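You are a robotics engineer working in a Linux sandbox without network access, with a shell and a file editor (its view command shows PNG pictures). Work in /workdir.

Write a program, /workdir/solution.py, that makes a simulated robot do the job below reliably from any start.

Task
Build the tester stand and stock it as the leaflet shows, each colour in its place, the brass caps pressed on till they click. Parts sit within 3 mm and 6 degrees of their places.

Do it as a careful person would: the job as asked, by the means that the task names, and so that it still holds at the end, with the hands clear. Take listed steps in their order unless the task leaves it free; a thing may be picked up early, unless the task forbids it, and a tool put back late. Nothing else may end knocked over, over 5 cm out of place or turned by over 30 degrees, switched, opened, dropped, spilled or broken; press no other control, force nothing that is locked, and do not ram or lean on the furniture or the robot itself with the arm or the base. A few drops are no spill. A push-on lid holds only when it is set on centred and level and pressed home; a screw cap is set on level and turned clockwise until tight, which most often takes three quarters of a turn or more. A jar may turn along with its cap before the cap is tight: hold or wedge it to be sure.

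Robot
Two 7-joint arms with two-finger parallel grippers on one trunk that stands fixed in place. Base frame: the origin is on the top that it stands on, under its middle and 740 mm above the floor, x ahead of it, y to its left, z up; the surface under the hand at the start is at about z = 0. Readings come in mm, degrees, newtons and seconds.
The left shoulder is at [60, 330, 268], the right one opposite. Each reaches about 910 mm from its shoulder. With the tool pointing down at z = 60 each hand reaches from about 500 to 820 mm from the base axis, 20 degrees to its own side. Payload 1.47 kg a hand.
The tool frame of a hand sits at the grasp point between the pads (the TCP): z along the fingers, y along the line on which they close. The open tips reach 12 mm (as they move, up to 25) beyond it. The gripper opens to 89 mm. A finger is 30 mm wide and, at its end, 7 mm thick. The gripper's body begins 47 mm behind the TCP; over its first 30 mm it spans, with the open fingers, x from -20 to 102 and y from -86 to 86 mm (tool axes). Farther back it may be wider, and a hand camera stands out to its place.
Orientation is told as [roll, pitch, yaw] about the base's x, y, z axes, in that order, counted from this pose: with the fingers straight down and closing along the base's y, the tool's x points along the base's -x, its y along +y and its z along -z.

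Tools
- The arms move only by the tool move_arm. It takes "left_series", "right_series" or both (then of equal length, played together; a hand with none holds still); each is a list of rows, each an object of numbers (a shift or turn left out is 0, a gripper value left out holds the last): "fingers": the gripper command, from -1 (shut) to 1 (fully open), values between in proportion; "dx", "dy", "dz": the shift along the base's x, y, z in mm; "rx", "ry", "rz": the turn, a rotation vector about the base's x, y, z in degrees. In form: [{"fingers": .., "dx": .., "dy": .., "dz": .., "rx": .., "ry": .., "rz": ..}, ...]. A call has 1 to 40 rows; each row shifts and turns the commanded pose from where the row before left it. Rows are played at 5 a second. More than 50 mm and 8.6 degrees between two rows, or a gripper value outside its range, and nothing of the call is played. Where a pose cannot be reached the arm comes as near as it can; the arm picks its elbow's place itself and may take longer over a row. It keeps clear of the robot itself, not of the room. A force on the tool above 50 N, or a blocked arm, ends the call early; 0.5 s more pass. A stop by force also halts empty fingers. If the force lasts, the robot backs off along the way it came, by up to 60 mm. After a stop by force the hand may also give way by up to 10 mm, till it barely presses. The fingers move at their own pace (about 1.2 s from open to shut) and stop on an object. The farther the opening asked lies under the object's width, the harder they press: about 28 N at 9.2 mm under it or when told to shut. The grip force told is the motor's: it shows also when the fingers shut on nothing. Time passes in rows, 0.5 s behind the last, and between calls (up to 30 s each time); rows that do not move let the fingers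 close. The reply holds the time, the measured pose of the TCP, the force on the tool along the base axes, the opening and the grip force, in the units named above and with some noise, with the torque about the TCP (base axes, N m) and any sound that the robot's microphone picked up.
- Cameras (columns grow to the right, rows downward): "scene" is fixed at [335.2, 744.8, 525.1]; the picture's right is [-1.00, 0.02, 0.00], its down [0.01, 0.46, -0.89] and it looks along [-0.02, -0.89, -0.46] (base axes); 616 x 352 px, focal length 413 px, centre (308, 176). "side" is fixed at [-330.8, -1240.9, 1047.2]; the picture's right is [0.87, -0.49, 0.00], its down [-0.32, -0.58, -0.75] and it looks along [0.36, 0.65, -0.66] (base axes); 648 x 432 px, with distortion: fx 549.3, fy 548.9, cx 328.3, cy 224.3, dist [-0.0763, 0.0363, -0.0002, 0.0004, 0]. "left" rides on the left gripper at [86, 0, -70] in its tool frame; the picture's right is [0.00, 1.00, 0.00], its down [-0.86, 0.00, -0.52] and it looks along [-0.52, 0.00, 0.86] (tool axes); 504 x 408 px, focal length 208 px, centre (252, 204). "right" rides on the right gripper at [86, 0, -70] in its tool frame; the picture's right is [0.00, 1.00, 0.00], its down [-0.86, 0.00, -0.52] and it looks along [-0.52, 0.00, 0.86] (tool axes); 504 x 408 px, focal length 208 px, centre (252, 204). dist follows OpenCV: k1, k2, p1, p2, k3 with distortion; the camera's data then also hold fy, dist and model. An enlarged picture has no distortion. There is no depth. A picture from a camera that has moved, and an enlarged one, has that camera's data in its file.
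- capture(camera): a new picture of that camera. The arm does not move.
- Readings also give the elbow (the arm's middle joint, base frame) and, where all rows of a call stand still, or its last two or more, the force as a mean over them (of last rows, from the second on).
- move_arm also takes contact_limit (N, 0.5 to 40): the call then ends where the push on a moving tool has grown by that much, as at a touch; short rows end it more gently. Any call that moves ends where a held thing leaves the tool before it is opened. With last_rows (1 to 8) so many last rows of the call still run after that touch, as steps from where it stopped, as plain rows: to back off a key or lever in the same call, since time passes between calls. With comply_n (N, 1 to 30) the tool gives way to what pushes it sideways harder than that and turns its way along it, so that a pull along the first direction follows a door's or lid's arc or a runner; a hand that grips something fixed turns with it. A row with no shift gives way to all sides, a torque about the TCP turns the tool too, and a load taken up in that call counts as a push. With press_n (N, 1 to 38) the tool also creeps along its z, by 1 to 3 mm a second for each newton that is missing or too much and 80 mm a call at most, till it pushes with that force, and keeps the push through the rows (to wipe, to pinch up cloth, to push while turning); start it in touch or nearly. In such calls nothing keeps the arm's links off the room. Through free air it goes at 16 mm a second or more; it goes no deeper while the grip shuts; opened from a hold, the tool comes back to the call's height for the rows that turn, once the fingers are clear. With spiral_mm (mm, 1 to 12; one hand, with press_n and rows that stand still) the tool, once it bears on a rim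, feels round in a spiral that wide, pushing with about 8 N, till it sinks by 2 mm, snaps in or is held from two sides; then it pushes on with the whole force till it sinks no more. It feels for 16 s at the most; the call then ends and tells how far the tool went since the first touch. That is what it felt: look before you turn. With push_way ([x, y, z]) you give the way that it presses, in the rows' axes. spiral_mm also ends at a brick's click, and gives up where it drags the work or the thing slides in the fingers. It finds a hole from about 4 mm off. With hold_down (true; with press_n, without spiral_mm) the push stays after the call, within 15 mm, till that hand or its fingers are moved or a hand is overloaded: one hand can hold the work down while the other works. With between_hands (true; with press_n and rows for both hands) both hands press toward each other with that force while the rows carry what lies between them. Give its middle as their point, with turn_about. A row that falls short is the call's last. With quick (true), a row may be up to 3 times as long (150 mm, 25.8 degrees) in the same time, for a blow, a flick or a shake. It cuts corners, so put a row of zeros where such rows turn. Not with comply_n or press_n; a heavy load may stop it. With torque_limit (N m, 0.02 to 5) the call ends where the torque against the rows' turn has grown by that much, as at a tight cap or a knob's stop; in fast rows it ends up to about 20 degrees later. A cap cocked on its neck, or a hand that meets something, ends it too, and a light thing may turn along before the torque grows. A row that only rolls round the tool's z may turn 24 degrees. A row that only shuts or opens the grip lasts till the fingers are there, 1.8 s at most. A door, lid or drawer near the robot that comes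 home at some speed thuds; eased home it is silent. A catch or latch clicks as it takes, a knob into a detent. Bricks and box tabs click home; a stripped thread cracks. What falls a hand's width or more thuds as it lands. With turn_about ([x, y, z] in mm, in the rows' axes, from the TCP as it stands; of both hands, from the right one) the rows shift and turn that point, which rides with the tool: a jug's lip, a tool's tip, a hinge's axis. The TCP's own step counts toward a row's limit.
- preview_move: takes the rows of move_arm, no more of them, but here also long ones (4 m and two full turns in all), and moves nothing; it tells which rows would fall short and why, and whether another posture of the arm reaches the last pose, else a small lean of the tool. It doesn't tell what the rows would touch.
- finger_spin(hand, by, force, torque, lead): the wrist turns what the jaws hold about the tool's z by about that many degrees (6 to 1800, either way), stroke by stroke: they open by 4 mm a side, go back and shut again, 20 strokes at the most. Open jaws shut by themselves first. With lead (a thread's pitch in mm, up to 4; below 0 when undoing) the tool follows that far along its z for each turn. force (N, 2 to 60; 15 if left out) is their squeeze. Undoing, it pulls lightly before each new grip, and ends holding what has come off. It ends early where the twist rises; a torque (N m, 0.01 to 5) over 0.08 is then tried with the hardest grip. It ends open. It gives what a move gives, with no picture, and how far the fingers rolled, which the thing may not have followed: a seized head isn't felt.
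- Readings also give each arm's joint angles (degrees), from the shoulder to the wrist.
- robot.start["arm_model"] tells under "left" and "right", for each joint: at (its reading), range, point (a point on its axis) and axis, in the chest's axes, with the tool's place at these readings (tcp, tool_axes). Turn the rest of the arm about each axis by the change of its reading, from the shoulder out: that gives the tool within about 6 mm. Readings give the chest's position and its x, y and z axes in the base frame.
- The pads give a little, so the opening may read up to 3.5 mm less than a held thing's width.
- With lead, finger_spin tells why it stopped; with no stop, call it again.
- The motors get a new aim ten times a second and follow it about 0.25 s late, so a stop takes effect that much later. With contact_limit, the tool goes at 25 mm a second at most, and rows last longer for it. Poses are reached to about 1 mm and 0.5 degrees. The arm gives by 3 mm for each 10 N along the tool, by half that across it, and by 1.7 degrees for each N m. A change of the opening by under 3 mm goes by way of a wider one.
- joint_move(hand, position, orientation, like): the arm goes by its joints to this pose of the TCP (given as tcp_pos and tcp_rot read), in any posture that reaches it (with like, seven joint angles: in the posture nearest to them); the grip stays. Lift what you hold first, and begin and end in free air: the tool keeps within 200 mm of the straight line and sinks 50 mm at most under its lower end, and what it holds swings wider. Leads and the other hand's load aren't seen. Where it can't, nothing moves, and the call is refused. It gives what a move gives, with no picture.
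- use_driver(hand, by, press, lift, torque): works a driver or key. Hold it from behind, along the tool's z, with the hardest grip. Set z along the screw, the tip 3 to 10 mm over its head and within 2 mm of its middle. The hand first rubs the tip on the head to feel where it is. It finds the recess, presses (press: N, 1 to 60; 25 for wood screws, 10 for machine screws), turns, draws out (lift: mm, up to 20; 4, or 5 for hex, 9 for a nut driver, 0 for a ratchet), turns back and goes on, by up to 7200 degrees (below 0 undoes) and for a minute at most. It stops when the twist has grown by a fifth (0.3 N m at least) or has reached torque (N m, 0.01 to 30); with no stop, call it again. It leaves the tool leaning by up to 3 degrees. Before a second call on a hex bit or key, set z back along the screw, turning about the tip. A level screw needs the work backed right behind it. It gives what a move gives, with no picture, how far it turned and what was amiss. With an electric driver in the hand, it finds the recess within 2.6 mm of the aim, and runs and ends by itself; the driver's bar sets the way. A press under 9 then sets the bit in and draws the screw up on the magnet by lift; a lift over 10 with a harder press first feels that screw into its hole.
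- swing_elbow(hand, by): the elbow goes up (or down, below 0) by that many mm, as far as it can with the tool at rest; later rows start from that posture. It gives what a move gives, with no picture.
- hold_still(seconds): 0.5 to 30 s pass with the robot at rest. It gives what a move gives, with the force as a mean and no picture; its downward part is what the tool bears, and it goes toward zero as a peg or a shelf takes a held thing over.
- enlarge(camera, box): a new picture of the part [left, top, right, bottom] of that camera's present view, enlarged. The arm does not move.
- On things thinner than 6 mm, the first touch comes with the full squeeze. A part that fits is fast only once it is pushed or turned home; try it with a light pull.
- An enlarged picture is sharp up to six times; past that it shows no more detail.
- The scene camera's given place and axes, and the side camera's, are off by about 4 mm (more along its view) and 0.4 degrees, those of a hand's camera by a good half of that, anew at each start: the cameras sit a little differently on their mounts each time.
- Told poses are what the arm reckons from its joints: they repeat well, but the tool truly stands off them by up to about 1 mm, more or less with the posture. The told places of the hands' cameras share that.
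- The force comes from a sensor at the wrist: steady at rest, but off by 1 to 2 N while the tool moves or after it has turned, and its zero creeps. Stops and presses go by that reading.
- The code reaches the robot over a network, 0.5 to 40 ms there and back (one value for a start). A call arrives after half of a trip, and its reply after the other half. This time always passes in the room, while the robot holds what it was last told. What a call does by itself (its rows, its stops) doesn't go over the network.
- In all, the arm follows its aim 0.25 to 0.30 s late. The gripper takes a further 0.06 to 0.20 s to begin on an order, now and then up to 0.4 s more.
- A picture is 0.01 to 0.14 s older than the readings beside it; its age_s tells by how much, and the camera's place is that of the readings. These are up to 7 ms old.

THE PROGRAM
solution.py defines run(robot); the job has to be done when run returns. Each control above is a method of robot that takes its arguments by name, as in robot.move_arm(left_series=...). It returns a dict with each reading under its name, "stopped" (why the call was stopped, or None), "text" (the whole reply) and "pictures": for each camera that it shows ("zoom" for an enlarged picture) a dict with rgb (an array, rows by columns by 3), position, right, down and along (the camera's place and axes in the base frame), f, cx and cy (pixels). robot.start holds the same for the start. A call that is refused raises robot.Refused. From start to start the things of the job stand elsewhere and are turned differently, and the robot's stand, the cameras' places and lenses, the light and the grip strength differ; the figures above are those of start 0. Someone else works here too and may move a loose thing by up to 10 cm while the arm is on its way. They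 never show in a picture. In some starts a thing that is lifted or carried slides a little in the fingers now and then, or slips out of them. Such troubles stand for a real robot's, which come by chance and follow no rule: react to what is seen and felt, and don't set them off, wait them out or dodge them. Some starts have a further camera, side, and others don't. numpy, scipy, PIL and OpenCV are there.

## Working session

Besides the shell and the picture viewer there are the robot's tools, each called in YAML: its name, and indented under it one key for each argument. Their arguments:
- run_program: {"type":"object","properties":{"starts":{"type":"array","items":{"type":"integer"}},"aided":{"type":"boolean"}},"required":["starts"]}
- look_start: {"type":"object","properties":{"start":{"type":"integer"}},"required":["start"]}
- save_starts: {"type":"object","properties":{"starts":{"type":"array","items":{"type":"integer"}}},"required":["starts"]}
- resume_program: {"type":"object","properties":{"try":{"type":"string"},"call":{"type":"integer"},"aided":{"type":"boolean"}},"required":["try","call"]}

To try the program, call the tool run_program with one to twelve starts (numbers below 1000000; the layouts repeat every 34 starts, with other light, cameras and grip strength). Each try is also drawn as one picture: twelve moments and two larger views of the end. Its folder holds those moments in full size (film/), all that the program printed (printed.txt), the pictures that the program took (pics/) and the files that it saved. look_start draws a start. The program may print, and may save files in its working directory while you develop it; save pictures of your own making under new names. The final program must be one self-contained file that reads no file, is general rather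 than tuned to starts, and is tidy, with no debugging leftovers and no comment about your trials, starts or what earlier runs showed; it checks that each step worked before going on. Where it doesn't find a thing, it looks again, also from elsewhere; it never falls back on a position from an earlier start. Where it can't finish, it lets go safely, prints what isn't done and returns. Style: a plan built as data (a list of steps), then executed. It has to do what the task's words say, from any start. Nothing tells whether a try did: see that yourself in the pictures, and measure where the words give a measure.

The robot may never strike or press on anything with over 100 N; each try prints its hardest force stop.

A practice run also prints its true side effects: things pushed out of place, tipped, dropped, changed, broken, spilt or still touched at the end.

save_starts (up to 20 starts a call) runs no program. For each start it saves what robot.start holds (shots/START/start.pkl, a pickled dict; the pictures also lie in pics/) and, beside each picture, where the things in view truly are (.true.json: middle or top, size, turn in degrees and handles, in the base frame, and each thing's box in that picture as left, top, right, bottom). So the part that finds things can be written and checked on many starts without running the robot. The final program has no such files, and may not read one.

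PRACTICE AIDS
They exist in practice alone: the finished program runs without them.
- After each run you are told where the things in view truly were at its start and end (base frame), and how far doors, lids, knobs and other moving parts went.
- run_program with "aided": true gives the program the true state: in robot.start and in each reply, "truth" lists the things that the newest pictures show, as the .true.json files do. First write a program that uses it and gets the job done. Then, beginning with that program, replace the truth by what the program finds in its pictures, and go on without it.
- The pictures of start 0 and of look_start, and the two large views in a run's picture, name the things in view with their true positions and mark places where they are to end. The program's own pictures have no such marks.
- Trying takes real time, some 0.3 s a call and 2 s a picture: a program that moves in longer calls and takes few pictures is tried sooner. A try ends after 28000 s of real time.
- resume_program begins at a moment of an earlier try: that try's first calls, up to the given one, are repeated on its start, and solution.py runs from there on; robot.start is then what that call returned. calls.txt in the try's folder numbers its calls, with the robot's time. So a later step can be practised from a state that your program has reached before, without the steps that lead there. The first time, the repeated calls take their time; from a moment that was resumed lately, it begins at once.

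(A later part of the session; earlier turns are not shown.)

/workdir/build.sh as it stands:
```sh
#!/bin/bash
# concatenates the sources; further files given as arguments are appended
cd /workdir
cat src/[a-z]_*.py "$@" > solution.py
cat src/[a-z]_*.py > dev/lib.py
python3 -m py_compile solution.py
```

```bash
cd /workdir && ./build.sh; for d in runs/032_*; do echo "== $d"; grep -E "##|DROP|EXAMINED|DRAG|HANDOVER|END|Trace" $d/log.txt | grep -v "slipped out" | cut -c1-130; done
```

```text
== runs/032_start68
  79  158 DROP cheek [ 320. -495.   93.]
 121  261 EXAMINED cheek ([316.0, -509.0, 53.0], 22)
 225  425 DROP green serum bottle [ 442. -115.  142.]
 238  450 EXAMINED green serum bottle ([442.0, -115.0, 48.0], 0)
 496  838 DROP forked post [ 455. -498.  225.]
 509  859 EXAMINED forked post ([455.0, -499.0, 120.0], 0)
 566  947 DROP brass cap [198.  89.  53.]
 580  970 EXAMINED brass cap ([198.0, 90.0, 16.0], 0)
 650 1082 ## The stand is built and stocked.
 650 1082 END real 1488 cpu 166 rss 276
== runs/032_start69
 100  185 DROP shelf [ 366. -591.  179.]
 113  204 EXAMINED shelf ([364.0, -590.0, 19.0], 0)
 113  204 DRAG shelf [ 364. -590.   19.] 0.1 [  0. -40.   0.]
 131  247 EXAMINED shelf ([365.0, -618.0, 19.0], 0)
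 220  387 EXAMINED green serum bottle ([131.0, -137.0, 15.0], 90)
 375  643 DROP purple name plate [ 335. -437.   54.]
 390  668 EXAMINED purple name plate ([335.0, -437.0, 26.0], 0)
 464  777 EXAMINED green name plate ([417.0, -398.0, 8.0], 80)
 464  777 ## green name plate at +31 mm: there is no way to take the part
 477  803 EXAMINED green name plate ([417.0, -398.0, 8.0], 80)
 477  803 ## green name plate at +31 mm: there is no way to take the part
 533  918 EXAMINED green name plate ([417.0, -398.0, 9.0], 81)
 533  918 ## green name plate at +31 mm: there is no way to take the part
 545  945 EXAMINED green name plate ([417.0, -398.0, 8.0], 80)
 545  945 ## green name plate at +31 mm: there is no way to take the part
 559  972 EXAMINED green name plate ([417.0, -398.0, 9.0], 80)
 559  972 ## green name plate at +31 mm: there is no way to take the part
 588 1045 EXAMINED green name plate ([417.0, -398.0, 8.0], 80)
 588 1045 ## green name plate at +31 mm: there is no way to take the part
 602 1071 EXAMINED green name plate ([417.0, -398.0, 9.0], 81)
 602 1071 ## green name plate at +31 mm: there is no way to take the part
 616 1098 EXAMINED green name plate ([417.0, -398.0, 9.0], 81)
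 616 1098 ## green name plate at +31 mm: there is no way to take the part
 647 1166 EXAMINED green name plate ([417.0, -398.0, 8.0], 80)
 647 1166 ## green name plate at +31 mm: there is no way to take the part
 651 1179 ## Not done: green name plate at +31 mm; forked post at -110 mm; forked post at +110 mm; header sign at +0 mm; brass cap
 651 1179 END real 1681 cpu 270 rss 390
== runs/032_start70
  78  152 DROP cheek [ 240. -396.  131.]
  93  179 EXAMINED cheek ([241.0, -396.0, 49.0], 0)
 125  230 DROP shelf [ 378. -636.  103.]
 141  252 EXAMINED shelf ([378.0, -639.0, 11.0], 0)
 233  395 EXAMINED green serum bottle ([123.0, -8.0, 14.0], 90)
 272  467 EXAMINED yellow serum bottle ([277.0, 116.0, 56.0], 0)
 347  590 DROP green cream jar [429. 144. 131.]
 360  610 EXAMINED green cream jar ([429.0, 142.0, 29.0], 0)
 562  914 DROP forked post [ 410. -297.  263.]
 575  942 EXAMINED forked post ([417.0, -239.0, 99.0], 33)
 580  963 ## forked post at +110 mm: the forked post is not where it was
 600 1018 EXAMINED forked post ([417.0, -239.0, 99.0], 33)
 660 1122 EXAMINED brass cap ([289.0, 308.0, 12.0], 26)
 759 1265 ## The stand is built and stocked.
 759 1265 END real 1790 cpu 229 rss 398
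== runs/032_start71
  77  166 DROP cheek [ 224. -334.  169.]
  90  189 EXAMINED cheek ([216.0, -284.0, 29.0], 70)
  96  212 ## cheek at +132 mm: the jaws missed the pink name plate
 120  259 ## cheek at +132 mm: the cheek has moved
 141  298 ## cheek at +132 mm: there is no way to take the part
 151  319 EXAMINED cheek ([215.0, -290.0, 12.0], 96)
 151  319 ## cheek at +132 mm: there is no way to take the part
 161  348 EXAMINED cheek ([216.0, -290.0, 13.0], 94)
 161  348 ## cheek at +132 mm: there is no way to take the part
 192  432 EXAMINED cheek ([216.0, -290.0, 12.0], 94)
 192  432 ## cheek at +132 mm: there is no way to take the part
 202  460 EXAMINED cheek ([215.0, -290.0, 12.0], 96)
 202  460 ## cheek at +132 mm: there is no way to take the part
 212  488 EXAMINED cheek ([215.0, -290.0, 13.0], 96)
 212  488 ## cheek at +132 mm: there is no way to take the part
 229  535 ## Not done: cheek at +132 mm; shelf at +0 mm; purple serum bottle at -93 mm; pink serum bottle at -31 mm; green serum b
 229  535 END real 1090 cpu 222 rss 275
== runs/032_start72
  98  191 DROP shelf [ 283. -575.  105.]
 112  215 EXAMINED shelf ([282.0, -575.0, 15.0], 3)
 337  567 DROP purple name plate [ 294. -292.  105.]
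 354  597 EXAMINED purple name plate ([290.0, -294.0, 31.0], 17)
 494  819 DROP forked post [ 412. -361.  191.]
 507  840 EXAMINED forked post ([413.0, -361.0, 121.0], 0)
 592  974 DROP brass cap [311. 399.  61.]
 606  997 EXAMINED brass cap ([311.0, 400.0, 7.0], 0)
 632 1034 ## brass cap at +110 mm: the brass cap is not where it was
 648 1060 EXAMINED brass cap ([66.0, 228.0, 7.0], 0)
 654 1072 ## brass cap at +110 mm: the brass cap has moved
 661 1081 ## brass cap at +110 mm: the brass cap has moved
 685 1127 ## brass cap at +110 mm: the brass cap has moved
 740 1213 ## The stand is built and stocked.
 740 1213 END real 1704 cpu 163 rss 393
== runs/032_start73
  53  122 DROP cheek [ 324. -395.  153.]
  66  143 EXAMINED cheek ([325.0, -395.0, 49.0], 0)
 262  432 DROP pink cream jar [367.  95.  56.]
 276  456 EXAMINED pink cream jar ([364.0, 104.0, 30.0], 0)
 486  770 DROP forked post [ 459. -339.  194.]
 499  798 EXAMINED forked post ([579.0, -338.0, 24.0], 98)
 513  838 EXAMINED forked post ([676.0, -349.0, 15.0], 86)
 518  848 ## forked post at +110 mm: the forked post has moved
 541  892 ## forked post at +110 mm: the forked post has moved
 548  904 ## forked post at +110 mm: the forked post has moved
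 555  914 ## forked post at +110 mm: the forked post has moved
 580  963 ## forked post at +110 mm: the forked post has moved
 588  973 ## forked post at +110 mm: the forked post has moved
 814 1280 ## header sign at +0 mm: the header sign does not go in
 836 1317 EXAMINED header sign ([363.0, 155.0, 35.0], 0)
1029 1608 ## header sign at +0 mm: the header sign does not go in
1049 1636 EXAMINED header sign ([361.0, 157.0, 35.0], 0)
1234 1894 ## header sign at +0 mm: the header sign does not go in
1268 1955 EXAMINED header sign ([461.0, -225.0, 27.0], 0)
1351 2090 ## CAPPED
1351 2090 END real 3168 cpu 206 rss 344
== runs/032_start75
  75  154 DROP cheek [ 345. -272.  196.]
  90  181 EXAMINED cheek ([380.0, -281.0, 16.0], 76)
 166  314 EXAMINED purple serum bottle ([495.0, 190.0, 39.0], 54)
 172  337 ## purple serum bottle at -93 mm: the hand does not get down to the purple serum bottle
 183  357 EXAMINED purple serum bottle ([495.0, 190.0, 38.0], 55)
 313  557 DROP pink cream jar [ 523. -120.  100.]
 330  589 EXAMINED pink cream jar ([540.0, -120.0, 20.0], 0)
 552  929 DROP header sign [ 338. -451.   67.]
 556  936 DROP header sign [ 288. -104.  263.]
 570  956 EXAMINED header sign ([331.0, -100.0, 52.0], 0)
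 570  956 ## header sign at +0 mm: there is no way to take the part
 582  977 EXAMINED header sign ([331.0, -100.0, 52.0], 0)
 582  977 ## header sign at +0 mm: there is no way to take the part
 609 1031 EXAMINED header sign ([331.0, -100.0, 52.0], 0)
 609 1031 ## header sign at +0 mm: there is no way to take the part
 621 1052 EXAMINED header sign ([331.0, -100.0, 53.0], 0)
 621 1052 ## header sign at +0 mm: there is no way to take the part
 633 1072 EXAMINED header sign ([331.0, -100.0, 53.0], 0)
 633 1072 ## header sign at +0 mm: there is no way to take the part
 661 1129 EXAMINED header sign ([331.0, -100.0, 53.0], 0)
 661 1129 ## header sign at +0 mm: there is no way to take the part
 673 1150 EXAMINED header sign ([331.0, -100.0, 52.0], 0)
 673 1150 ## header sign at +0 mm: there is no way to take the part
 685 1171 EXAMINED header sign ([331.0, -100.0, 52.0], 0)
 685 1171 ## header sign at +0 mm: there is no way to take the part
 714 1228 EXAMINED header sign ([331.0, -100.0, 52.0], 0)
 714 1228 ## header sign at +0 mm: there is no way to take the part
 717 1238 ## Not done: header sign at +0 mm; brass cap at -110 mm; brass cap at +110 mm
 717 1238 END real 1771 cpu 262 rss 398
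== runs/032_start77
 157  274 EXAMINED pink serum bottle ([364.0, 369.0, 16.0], 90)
 187  332 DROP green serum bottle [317. 205.  89.]
 201  359 EXAMINED green serum bottle ([317.0, 204.0, 57.0], 0)
 333  574 EXAMINED yellow cream jar ([174.0, 289.0, 25.0], 15)
 341  597 DROP yellow cream jar [174. 289. 131.]
 351  615 EXAMINED yellow cream jar ([161.0, 271.0, 21.0], 0)
 532  892 DROP header sign [ 344. -450.   83.]
 546  912 EXAMINED header sign ([344.0, -450.0, 35.0], 0)
 580  971 EXAMINED brass cap ([451.0, 278.0, 15.0], 33)
 631 1050 DROP brass cap [143.  75.  80.]
 649 1078 EXAMINED brass cap ([143.0, 75.0, 7.0], 0)
 679 1126 ## The stand is built and stocked.
 679 1126 END real 1685 cpu 214 rss 394
== runs/032_start79
  53  118 DROP cheek [ 323. -497.   95.]
  77  170 EXAMINED cheek ([322.0, -506.0, 50.0], 14)
 132  260 EXAMINED shelf ([240.0, -692.0, 17.0], 13)
 186  365 EXAMINED pink serum bottle ([485.0, 172.0, 42.0], 46)
 220  434 DROP green serum bottle [ 510. -128.  181.]
 233  459 EXAMINED green serum bottle ([428.0, -52.0, 16.0], 90)
 506  883 DROP forked post [ 457. -494.  194.]
 519  902 EXAMINED forked post ([457.0, -494.0, 121.0], 0)
 552  950 DROP header sign [ 343. -551.  131.]
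 565  968 EXAMINED header sign ([343.0, -550.0, 35.0], 0)
 677 1128 ## The stand is built and stocked.
 677 1128 END real 1766 cpu 224 rss 401
== runs/032_start80
  51  114 DROP cheek [ 326. -294.  125.]
  77  170 EXAMINED cheek ([386.0, -294.0, 38.0], 101)
 181  343 DROP purple serum bottle [472. 294. 216.]
 194  369 EXAMINED purple serum bottle ([470.0, 364.0, 15.0], 90)
 431  737 DROP green name plate [ 356. -124.  207.]
 446  761 EXAMINED green name plate ([441.0, -62.0, 3.0], 90)
 454  780 ## green name plate at +31 mm: the hand does not get down to the green name plate
 466  799 EXAMINED green name plate ([441.0, -62.0, 2.0], 90)
 474  816 ## green name plate at +31 mm: the jaws missed the green name plate
 535  918 EXAMINED green name plate ([441.0, -62.0, 3.0], 90)
 543  934 ## green name plate at +31 mm: the jaws missed the green name plate
 555  955 EXAMINED green name plate ([441.0, -62.0, 3.0], 90)
 555  955 DRAG green name plate [441. -62.   3.] 0.2 [ 28. -28.   0.]
 577 1002 EXAMINED green name plate ([469.0, -90.0, 2.0], 90)
 586 1024 ## green name plate at +31 mm: the jaws missed the green name plate
 601 1047 EXAMINED green name plate ([464.0, -84.0, 2.0], 90)
 610 1067 ## green name plate at +31 mm: the jaws missed the green name plate
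 641 1126 EXAMINED green name plate ([463.0, -84.0, 3.0], 90)
 649 1147 ## green name plate at +31 mm: the hand does not get down to the green name plate
 663 1168 EXAMINED green name plate ([464.0, -84.0, 2.0], 90)
 663 1168 DRAG green name plate [464. -84.   2.] 0.3 [ 37. -15.   0.]
 685 1210 EXAMINED green name plate ([499.0, -101.0, 3.0], 90)
 693 1228 ## green name plate at +31 mm: the jaws missed the green name plate
 699 1239 ## Not done: green name plate at +31 mm; forked post at -110 mm; forked post at +110 mm; header sign at +0 mm; brass cap
 699 1239 END real 1751 cpu 233 rss 398
== runs/032_start86
  76  147 DROP cheek [ 240. -396.   84.]
  90  168 EXAMINED cheek ([240.0, -395.0, 49.0], 0)
 203  342 EXAMINED green serum bottle ([361.0, 48.0, 21.0], 102)
 333  583 EXAMINED green cream jar ([457.0, -180.0, 20.0], 0)
 465  797 DROP yellow name plate [ 280. -337.   95.]
 479  816 EXAMINED yellow name plate ([283.0, -339.0, 30.0], 18)
 558  940 DROP header sign [ 348. -442.  202.]
 571  959 EXAMINED header sign ([372.0, -507.0, 17.0], 95)
 580  979 HANDOVER header sign 0.1 0.3 then w4
 614 1041 EXAMINED brass cap ([269.0, 301.0, 13.0], 28)
 648 1096 DROP brass cap [269. 302.  70.]
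 662 1117 EXAMINED brass cap ([314.0, 377.0, 7.0], 0)
 737 1219 ## The stand is built and stocked.
 737 1219 END real 1733 cpu 187 rss 393
== runs/032_start87
 104  195 DROP shelf [ 427. -464.   81.]
 118  215 EXAMINED shelf ([425.0, -473.0, 16.0], 7)
 325  529 DROP yellow cream jar [258. 470.  76.]
 339  552 EXAMINED yellow cream jar ([259.0, 470.0, 20.0], 0)
 508  814 EXAMINED forked post ([417.0, -185.0, 112.0], 0)
 543  862 DROP header sign [ 345. -350.   73.]
 557  881 EXAMINED header sign ([346.0, -350.0, 35.0], 0)
 613  964 ## brass cap at +110 mm: the brass cap has moved
 620  974 ## brass cap at +110 mm: the brass cap has moved
 627  985 ## brass cap at +110 mm: the brass cap has moved
 656 1037 ## brass cap at +110 mm: the brass cap has moved
 663 1048 ## brass cap at +110 mm: the brass cap has moved
 669 1055 ## brass cap at +110 mm: the hand does not get down to the brass cap
 699 1110 DROP brass cap [ 99. 233. 113.]
 731 1170 EXAMINED brass cap ([26.0, 132.0, 7.0], 0)
 773 1236 ## The stand is built and stocked.
 773 1236 END real 1610 cpu 146 rss 412
```

```bash
cd /workdir; f(){ echo "== $1"; awk -v a=$2 -v b=$3 '$1>=a && $1<=b' runs/032_start$1/log.txt | grep -E "PICK|##|DRAG|EXAMINED|play|TEXT|swing|REFUSED|STOPPED$4" | cut -c1-175; }; f 87 607 613 "|fit brass"; f 73 513 518 "|fit forked"; f 80 446 454 "|fit green name"; f 80 466 474 "|fit green name"; f 80 535 543; f 80 577 586;  f 80 601 610; f 80 641 649; f 80 685 693
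```

```text
== 87
 607  955 PICK brass cap [100. 233.   7.] tilt 0 left 2.4 w23.2 lean -37 to [ 351. -129.  229.] tilt 0
 608  957   swing l [36, -25, 3, 130, 3, 84, 98] [293. 124. 283.] dq 2
 609  959   swing l [32, -36, 11, 162, 13, 90, 7] [115. 225. 152.] dq 0
 611  959   fit brass cap [611] 77/90 n54 STILL [ 0.2 -0.2 -0.1  0.   0.  -0. ] 
 611  959   fit brass cap [611] 76/90 n54 LOOSE [ 0.1 -0.2 -0.2 -0.1  0.6  0.3] 
 611  959   fit brass cap [611] 77/90 n54 STANDING [-0.1  0.1  0.   0.   0.  -0.3] 
 612  964   play l 4 [  0.   -0.1 -98.4  -0.   -0.   -0.1] w39.1 F [0.1 0.2 0.4] err [-0.6  0.8 -0.3  0.3  0.2  0.1] moved [ -0.5   0.6 -99. ] 
 613  964   fit brass cap [613] 79/15 n49 STILL [0.2 0.4 0.3 0.  0.  0.3] 
 613  964   fit brass cap [613] 39/81 n51 LOOSE [11.7 -5.6 -4.2  4.3  7.1 -1.6] 
 613  964   fit brass cap [613] 33/75 n50 STANDING [ 6.8 -3.7 -0.2  0.   0.   0.3] 
 613  964 ## brass cap at +110 mm: the brass cap has moved
== 73
 513  838   swing r [-30, -10, 0, 65, 0, 80, 0] [ 462. -563.  704.] dq 0
 513  838 EXAMINED forked post ([676.0, -349.0, 15.0], 86)
 513  838 PICK forked post [ 676. -349.   15.] tilt 86 right 4.3 w16 lean -37 to [ 332. -232.  121.] tilt 0
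 514  840   swing r [-31, -18, 14, 105, -41, 59, 36] [ 507. -570.  541.] dq 1
 515  844   swing r [-68, 14, 62, 131, -140, 10, 127] [ 589. -345.  151.] dq 1
 516  844   fit forked post [516] 45/40 n176 STILL [-0.1 -0.5  0.1  0.   0.   0. ] 
 516  844   fit forked post [516] 48/45 n159 LOOSE [-8.2 -0.4 -1.8 -1.2  1.5  0.1] 
 517  848   play r 3 [ -7.5  -0.  -87.7  -1.2   1.5   0.1] w32.0 F [-0.2  0.2  0.1] err [-0.3 -0.1  0.3  0.1 -0.  -0. ] moved [ -7.4  -0.1 -87.9] 
 518  848   fit forked post [518] 50/40 n146 STILL [ 0.1 -0.3 -0.  -0.1  0.   0.3] 
 518  848   fit forked post [518] 56/60 n145 LOOSE [-2.6 -0.6 -1.9 -2.4  2.1  0.4] 
 518  848   fit forked post [516, 518] 41/66 n385 STILL [ 0.   0.3  0.1  0.2  0.  -0.1] 
 518  848   fit forked post [516, 518] 54/66 n290 LOOSE [-10.4   1.3  -0.2   5.2   2.9  -0.9] 
 518  848 ## forked post at +110 mm: the forked post has moved
== 80
 446  761   fit green name plate [440, 442, 444, 446] 22/82 n411 STILL [ 0.1  0.2 -0.7 -0.  -0.  -1.2] BAD
 446  761   fit green name plate [440, 442, 444, 446] 64/97 n397 LOOSE [ 3.   3.3 -7.5  1.2  1.2  0.3] 
 446  761   fit green name plate [440, 442, 444, 446] 62/96 n397 STANDING [ 0.   0.   1.3  0.   0.  -0. ] 
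 446  761   fit green name plate [440, 442, 444, 446] 0/0 n0  [ 0. -0. -0.  0.  0.  0.] BAD
 446  761   fit green name plate [440, 442, 444, 446] 56/0 n69  [ 4.5 -1.4 -0.4  0.1  1.6 -0.8] BAD
 446  761   fit green name plate [440, 442, 444, 446] 21/0 n80  [-0.4  0.4 -0.2 -0.2  0.3 -0.9] BAD
 446  761   fit green name plate [440, 442, 444, 446] 26/0 n15  [ 1.1 -0.3 -0.   0.   0.   0.2] BAD
 446  761   fit green name plate [440, 442, 444, 446] 0/0 n0  [0. 0. 0. 0. 0. 0.] BAD
 446  761   fit green name plate [440, 442, 444, 446] 64/96 n412  [-0.  -0.1  0.2  0.8  0.8  0. ] 
 446  761   fit green name plate [440, 442, 444, 446] 65/56 n397  [ 0.2 -0.1  0.4 -1.2 -2.3 -0.1] 
 446  761   fit green name plate [440, 442, 444, 446] 63/97 n412  [ 0.  -0.   0.   0.1  0.1 -0. ] 
 446  761   fit green name plate [440, 442, 444, 446] 62/56 n412  [ 0.3 -0.2  0.3 -1.9 -2.5 -0.1] 
 446  761   fit green name plate [440, 442, 444, 446] 62/96 n412 STILL [-0.  0.  0.  0.  0.  0.] 
 446  761   fit green name plate [440, 442, 444, 446] 64/96 n412 LOOSE [-0.   0.   0.   0.3  0.3  0. ] 
 446  761   fit green name plate [440, 442, 444, 446] 62/96 n397 STANDING [ 0.   0.   1.3  0.   0.  -0. ] 
 446  761   fit green name plate [440, 442, 444, 446] 62/96 n397 STILL [ 0.  -0.   0.2  0.1  0.1 -0. ] 
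 446  761 EXAMINED green name plate ([441.0, -62.0, 3.0], 90)
 446  761 PICK green name plate [441. -62.   3.] tilt 90 right 2.3 w42 lean -30 to [260.  48.  27.] tilt 0
 447  766   swing r [7, 8, 20, 94, 8, 89, 25] [467. -90. 304.] dq 4
 448  770   swing r [8, 38, 5, 88, 37, 100, -142] [466. -78. 154.] dq 3
 449  770   fit green name plate [449] 75/59 n94 STILL [ 0.8  0.1 -0.4 -0.  -0.  -0.1] 
 449  770   fit green name plate [449] 78/59 n94 LOOSE [ 0.5  0.3 -2.4 -0.3 -0.9 -0.2] 
 449  770   fit green name plate [449] 76/59 n94 STANDING [ 0.2 -0.1 -0.2 -0.  -0.  -0. ] 
 450  775   play r 4 [   0.6    0.1 -109.4   -0.    -0.    -0.2] w58.0 F [0.3 0.1 0.4] err [ 0.2 -0.1 -0.5  0.1  0.1 -0.1] moved [   0.9   -0.5 -110.3] 
 451  775   fit green name plate [451] 81/77 n94 STILL [ 0.2 -0.1 -0.4  0.  -0.   0.2] 
 451  775   fit green name plate [451] 80/78 n94 LOOSE [-0.1  0.  -1.1  2.8  0.2  0.1] 
 451  775   fit green name plate [451] 81/77 n94 STANDING [ 0.4 -0.2 -0.4  0.  -0.   0.1] 
 451  775   fit green name plate [449, 451] 78/70 n188 STILL [-0.2  0.1 -0.3  0.   0.  -0.1] 
 451  775   fit green name plate [449, 451] 79/70 n189 LOOSE [-0.4  0.3 -0.8  2.4  1.4 -0.3] 
 451  775   fit green name plate [449, 451] 79/70 n188 STANDING [ 0.2 -0.2 -0.3  0.   0.   0.2] 
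 452  777   play r 4 [  0.1   0.  -15.2   0.    0.    0.2] w58.0 F [0.1 0.  0.1] err [ 0.3 -0.   0.1  0.   0.1 -0.2] moved [  0.2   0.1 -14.5] 
 453  779   play r 14 [  0.   0. -14.   0.   0.   0.] w58.0 F [-0.3 -0.4  0.8] err [0. 0. 0. 0. 0. 0.] moved [ 0.3 -0.2 -5. ] stopped in row 7 (right hand): the force on the t
 454  780   play r 1 [0.  0.  2.8 0.  0.  0. ] w58.0 F [-0.1 -0.3 -0.4] err [ 0.  -0.1  0.5 -0.   0.  -0. ] moved [ 0.  -0.1  3.3] 
 454  780 ## green name plate at +31 mm: the hand does not get down to the green name plate
== 80
 466  799   fit green name plate [460, 462, 464, 466] 65/98 n411 STILL [-0.8  0.1  0.5  0.   0.  -0.2] 
 466  799   fit green name plate [460, 462, 464, 466] 65/98 n411 LOOSE [-0.8  0.1  0.6  0.3  0.5 -0.2] 
 466  799   fit green name plate [460, 462, 464, 466] 65/98 n411 STANDING [ 0.  -0.   0.2  0.   0.  -0. ] 
 466  799   fit green name plate [460, 462, 464, 466] 0/0 n0  [ 0. -0. -0.  0.  0.  0.] BAD
 466  799   fit green name plate [460, 462, 464, 466] 60/0 n51  [ 4.6  2.4 -0.9  0.2  0.9 -1.2] BAD
 466  799   fit green name plate [460, 462, 464, 466] 14/0 n49  [ 0.6 -0.4  0.1  0.1  0.  -1.4] BAD
 466  799   fit green name plate [460, 462, 464, 466] 18/1 n6  [ 0.   0.4  0.  -0.  -0.   0.2] BAD
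 466  799   fit green name plate [460, 462, 464, 466] 0/0 n0  [0. 0. 0. 0. 0. 0.] BAD
 466  799   fit green name plate [460, 462, 464, 466] 65/98 n411  [-0.   0.   0.1  0.3  0.4  0. ] 
 466  799   fit green name plate [460, 462, 464, 466] 64/56 n411  [ 0.6 -0.4 -0.4  0.2  0.1  0. ] 
 466  799   fit green name plate [460, 462, 464, 466] 65/98 n411  [ 0.  -0.   0.1  0.1  0.1 -0. ] 
 466  799   fit green name plate [460, 462, 464, 466] 64/56 n411  [ 0.6 -0.4 -0.5 -0.  -0.3 -0. ] 
 466  799   fit green name plate [460, 462, 464, 466] 66/98 n411 STILL [ 0. -0.  0. -0.  0.  0.] 
 466  799   fit green name plate [460, 462, 464, 466] 65/98 n411 LOOSE [-0.   0.  -0.1 -0.1 -0.1  0. ] 
 466  799   fit green name plate [460, 462, 464, 466] 65/98 n411 STANDING [ 0.  -0.   0.2  0.   0.  -0. ] 
 466  799   fit green name plate [460, 462, 464, 466] 65/98 n411 STILL [ 0. -0.  0.  0.  0. -0.] 
 466  799 EXAMINED green name plate ([441.0, -62.0, 2.0], 90)
 466  799 PICK green name plate [441. -62.   2.] tilt 90 right 5.2 w42 lean 45 to [260.  48.  27.] tilt 0
 467  803   swing r [7, 28, 11, 97, 29, 87, 42] [466. -78. 159.] dq 0
 468  803   fit green name plate [468] 81/96 n88 STILL [ 0.1  0.3  0.   0.  -0.   0.2] 
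 468  803   fit green name plate [468] 81/96 n88 LOOSE [ 0.1  0.3  0.1  0.1 -0.2  0. ] 
 468  803   fit green name plate [468] 81/96 n88 STANDING [-0.2  0.1  0.1  0.  -0.   0.1] 
 469  808   play r 4 [  -0.     0.4 -108.1   -0.    -0.     0.1] w58.0 F [0.  0.1 0. ] err [-0.4  0.5  0.2 -0.2 -0.   0.1] moved [  -0.5    0.5 -108.6] 
 470  808   fit green name plate [470] 86/93 n76 STILL [-0.  -0.3  0.1  0.1  0.   0. ] 
 470  808   fit green name plate [470] 87/93 n76 LOOSE [ 0.1 -0.4  0.2  0.2  0.2 -0.1] 
 470  808   fit green name plate [470] 86/93 n76 STANDING [ 0.  -0.   0.2  0.   0.   0.1] 
 470  808   fit green name plate [468, 470] 85/97 n164 STILL [-0.1  0.3 -0.   0.   0.  -0.1] 
 470  808   fit green name plate [468, 470] 86/97 n164 LOOSE [-0.2  0.3 -0.1  0.2  0.1 -0.2] 
 470  808   fit green name plate [468, 470] 85/97 n164 STANDING [ 0.  -0.   0.1  0.   0.   0.1] 
 471  810   play r 4 [  0.   -0.1 -14.9   0.    0.   -0. ] w58.0 F [ 0.2  0.  -0.2] err [-0.4  0.4  0.5 -0.2 -0.   0.1] moved [  0.   -0.3 -14.6] 
 472  813   play r 14 [  0.   0. -14.   0.   0.   0.] w58.0 F [ 0.  -0.2  0.8] err [0. 0. 0. 0. 0. 0.] moved [  1.2  -0.1 -10.2] stopped in row 13 (right hand): the force on t
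 473  814   play r 1 [0.  0.  2.8 0.  0.  0. ] w58.0 F [ 0.2 -0.2 -0.2] err [-0.7 -0.1 -0.4 -0.1  0.  -0. ] moved [-0.7 -0.1  2.4] 
 474  816   play r 1 [0. 0. 0. 0. 0. 0.] w0.0 F [-0.1  0.   0.1] err [-0.7  0.1  0.5  0.   0.   0. ] moved [0.  0.2 0.9] 
 474  816 ## green name plate at +31 mm: the jaws missed the green name plate
== 80
 535  918 EXAMINED green name plate ([441.0, -62.0, 3.0], 90)
 535  918 PICK green name plate [441. -62.   3.] tilt 90 right 7.3 w42 lean 45 to [261.  48.  27.] tilt 0
 536  922   swing r [6, 28, 11, 97, 29, 87, 42] [465. -78. 160.] dq 0
 538  927   play r 4 [   0.2    0.4 -108.6   -0.    -0.    -0.3] w58.0 F [ 0.2 -0.1  0.1] err [-0.1  0.3  0.6 -0.   0.1  0.2] moved [   0.3    1.1 -108.5] 
 540  929   play r 4 [ -0.   -0.2 -14.9   0.    0.   -0.1] w58.0 F [ 0.3 -0.2  0.1] err [-0.2 -0.8  0.2 -0.   0.1  0.3] moved [ -0.2  -1.3 -15.3] 
 541  932   play r 14 [  0.   0. -14.   0.   0.   0.] w58.0 F [-0.4 -0.7  0.6] err [0. 0. 0. 0. 0. 0.] moved [ 0.9  0.8 -9.9] stopped in row 12 (right hand): the force on the 
 542  933   play r 1 [0.  0.  2.8 0.  0.  0. ] w58.0 F [-0.1  0.2 -0.1] err [-0.9 -0.1 -0.1  0.   0.   0. ] moved [-0.9 -0.1  2.7] 
 543  934   play r 1 [0. 0. 0. 0. 0. 0.] w0.0 F [ 0.   0.  -0.3] err [-0.8  0.  -0.1 -0.  -0.  -0.3] moved [0.1 0.1 0. ] 
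 543  934 ## green name plate at +31 mm: the jaws missed the green name plate
== 80
 577 1002 EXAMINED green name plate ([469.0, -90.0, 2.0], 90)
 577 1002 PICK green name plate [469. -90.   2.] tilt 90 right 3.8 w42 lean -37 to [261.  48.  27.] tilt 0
 578 1006   swing r [10, 11, 13, 102, 7, 77, 22] [ 496. -115.  233.] dq 5
 579 1010   swing r [7, 33, 4, 82, 34, 105, -138] [ 494. -107.  216.] dq 3
 581 1017   play r 6 [   0.7    0.3 -168.7   -0.    -0.     0.1] w58.0 F [ 0.2 -0.4  0.3] err [-0.2  0.2  0.2  0.1  0.2 -0.1] moved [   0.4    0.6 -168.9] 
 583 1019   play r 4 [  0.   -0.1 -15.3  -0.    0.    0.2] w58.0 F [-0.2 -0.1  0.2] err [-0.9  0.8  0.2  0.1  0.2  0.2] moved [ -0.7   0.5 -15.3] 
 584 1022   play r 14 [  0.   0. -14.   0.   0.   0.] w58.0 F [0.  0.  0.5] err [0. 0. 0. 0. 0. 0.] moved [ 0.7 -0.3 -6.8] stopped in row 10 (right hand): the force on the too
 585 1022   play r 1 [0.  0.  2.8 0.  0.  0. ] w58.0 F [ 0.   0.1 -0.2] err [ 0.   0.1 -0.7 -0.   0.  -0. ] moved [0.  0.1 2.1] 
 586 1024   play r 1 [0. 0. 0. 0. 0. 0.] w0.0 F [ 0.   0.2 -0.2] err [-0.1  0.1 -0.6 -0.   0.  -0. ] moved [-0.1  0.   0.1] 
 586 1024 ## green name plate at +31 mm: the jaws missed the green name plate
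== 80
 601 1047 EXAMINED green name plate ([464.0, -84.0, 2.0], 90)
 601 1047 PICK green name plate [464. -84.   2.] tilt 90 right 8.8 w42 lean 45 to [261.  48.  27.] tilt 0
 602 1051   swing r [-14, 29, 47, 85, -5, 96, 76] [ 490. -108.  242.] dq 3
 603 1052   swing r [-48, 59, 84, 100, -15, 82, 84] [ 484. -104.  210.] dq 4
 605 1060   play r 6 [  -0.    -0.4 -158.4    0.     0.    -0. ] w57.7 F [0.2 0.  0. ] err [-0.  -0.3 -0.1 -0.2 -0.   0.1] moved [   0.1   -0.7 -159.1] 
 607 1061   play r 4 [ -0.   -0.2 -14.9   0.    0.   -0. ] w57.7 F [-0.2  0.3  0. ] err [ 0.1  0.3  0.4 -0.2 -0.   0.1] moved [  0.1   0.4 -14.3] 
 608 1064   play r 14 [  0.   0. -14.   0.   0.   0.] w57.7 F [-0.3 -0.5  0.4] err [0. 0. 0. 0. 0. 0.] moved [  0.3  -0.2 -10.1] stopped in row 12 (right hand): the force on t
 609 1065   play r 1 [0.  0.  2.8 0.  0.  0. ] w57.7 F [ 0.   0.  -0.2] err [-0.1  0.1  0.4 -0.1  0.   0.1] moved [-0.1  0.1  3.2] 
 610 1067   play r 1 [0. 0. 0. 0. 0. 0.] w0.0 F [-0.2 -0.1  0.2] err [-0.1  0.1  0.3 -0.1  0.   0.1] moved [ 0.   0.  -0.1] 
 610 1067 ## green name plate at +31 mm: the jaws missed the green name plate
== 80
 641 1126 EXAMINED green name plate ([463.0, -84.0, 3.0], 90)
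 641 1126 PICK green name plate [463. -84.   3.] tilt 90 right 10.8 w42 lean -30 to [261.  48.  27.] tilt 0
 642 1132   swing r [17, 18, 0, 96, 22, 87, -29] [ 488. -108.  222.] dq 1
 643 1135   swing r [5, 29, 1, 90, 43, 104, -135] [ 484. -105.  233.] dq 2
 645 1143   play r 7 [   0.6    0.1 -188.9   -0.    -0.    -0.2] w58.0 F [ 0.3 -0.2  0.1] err [-0.1  0.3 -0.4 -0.2  0.1 -0.1] moved [   0.6    0.7 -189.4] 
 647 1145   play r 4 [  0.3  -0.1 -15.4   0.   -0.    0.3] w58.0 F [-0.2 -0.2  0. ] err [-0.2  0.4 -0.3 -0.1  0.1  0.1] moved [  0.2   0.  -15.3] 
 648 1146   play r 14 [  0.   0. -14.   0.   0.   0.] w58.0 F [-0.1 -0.2  0.5] err [0. 0. 0. 0. 0. 0.] moved [ 0.5  0.  -3.9] stopped in row 6 (right hand): the force on the t
 649 1147   play r 1 [0.  0.  2.8 0.  0.  0. ] w58.0 F [0.1 0.1 0.1] err [ 0.2 -0.3  0.2 -0.   0.  -0. ] moved [ 0.2 -0.3  3. ] 
 649 1147 ## green name plate at +31 mm: the hand does not get down to the green name plate
== 80
 685 1210 EXAMINED green name plate ([499.0, -101.0, 3.0], 90)
 685 1210 PICK green name plate [ 499. -101.    3.] tilt 90 right 6.9 w42 lean 60 to [261.  48.  27.] tilt 0
 686 1214   swing r [15, 20, -1, 98, 26, 81, 50] [ 518. -120.  200.] dq 2
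 688 1221   play r 5 [   0.2    0.1 -148.8   -0.    -0.    -0.1] w58.0 F [ 0.4 -0.1  0.2] err [-0.4 -0.3 -0.1  0.2  0.  -0.1] moved [  -0.3   -0.1 -148.9] 
 690 1222   play r 4 [ -0.1  -0.2 -14.9  -0.    0.    0. ] w58.0 F [-0.2 -0.2  0.3] err [-0.3 -0.2 -0.2  0.2 -0.  -0.1] moved [  0.1  -0.1 -15. ] 
 691 1226   play r 14 [  0.   0. -14.   0.   0.   0.] w58.0 F [-0.4  0.   0.5] err [0. 0. 0. 0. 0. 0.] moved [ 0.7  0.1 -9.6] stopped in row 13 (right hand): the force on the 
 692 1226   play r 1 [0.  0.  2.8 0.  0.  0. ] w58.0 F [ 0.   0.4 -0.3] err [-0.3 -0.1 -0.4  0.1 -0.1 -0.1] moved [-0.3 -0.1  2.4] 
 693 1228   play r 1 [0. 0. 0. 0. 0. 0.] w0.0 F [ 0.1 -0.2 -0.2] err [-0.5 -0.3 -0.3  0.1 -0.1 -0.1] moved [-0.2 -0.2  0.1] 
 693 1228 ## green name plate at +31 mm: the jaws missed the green name plate
```

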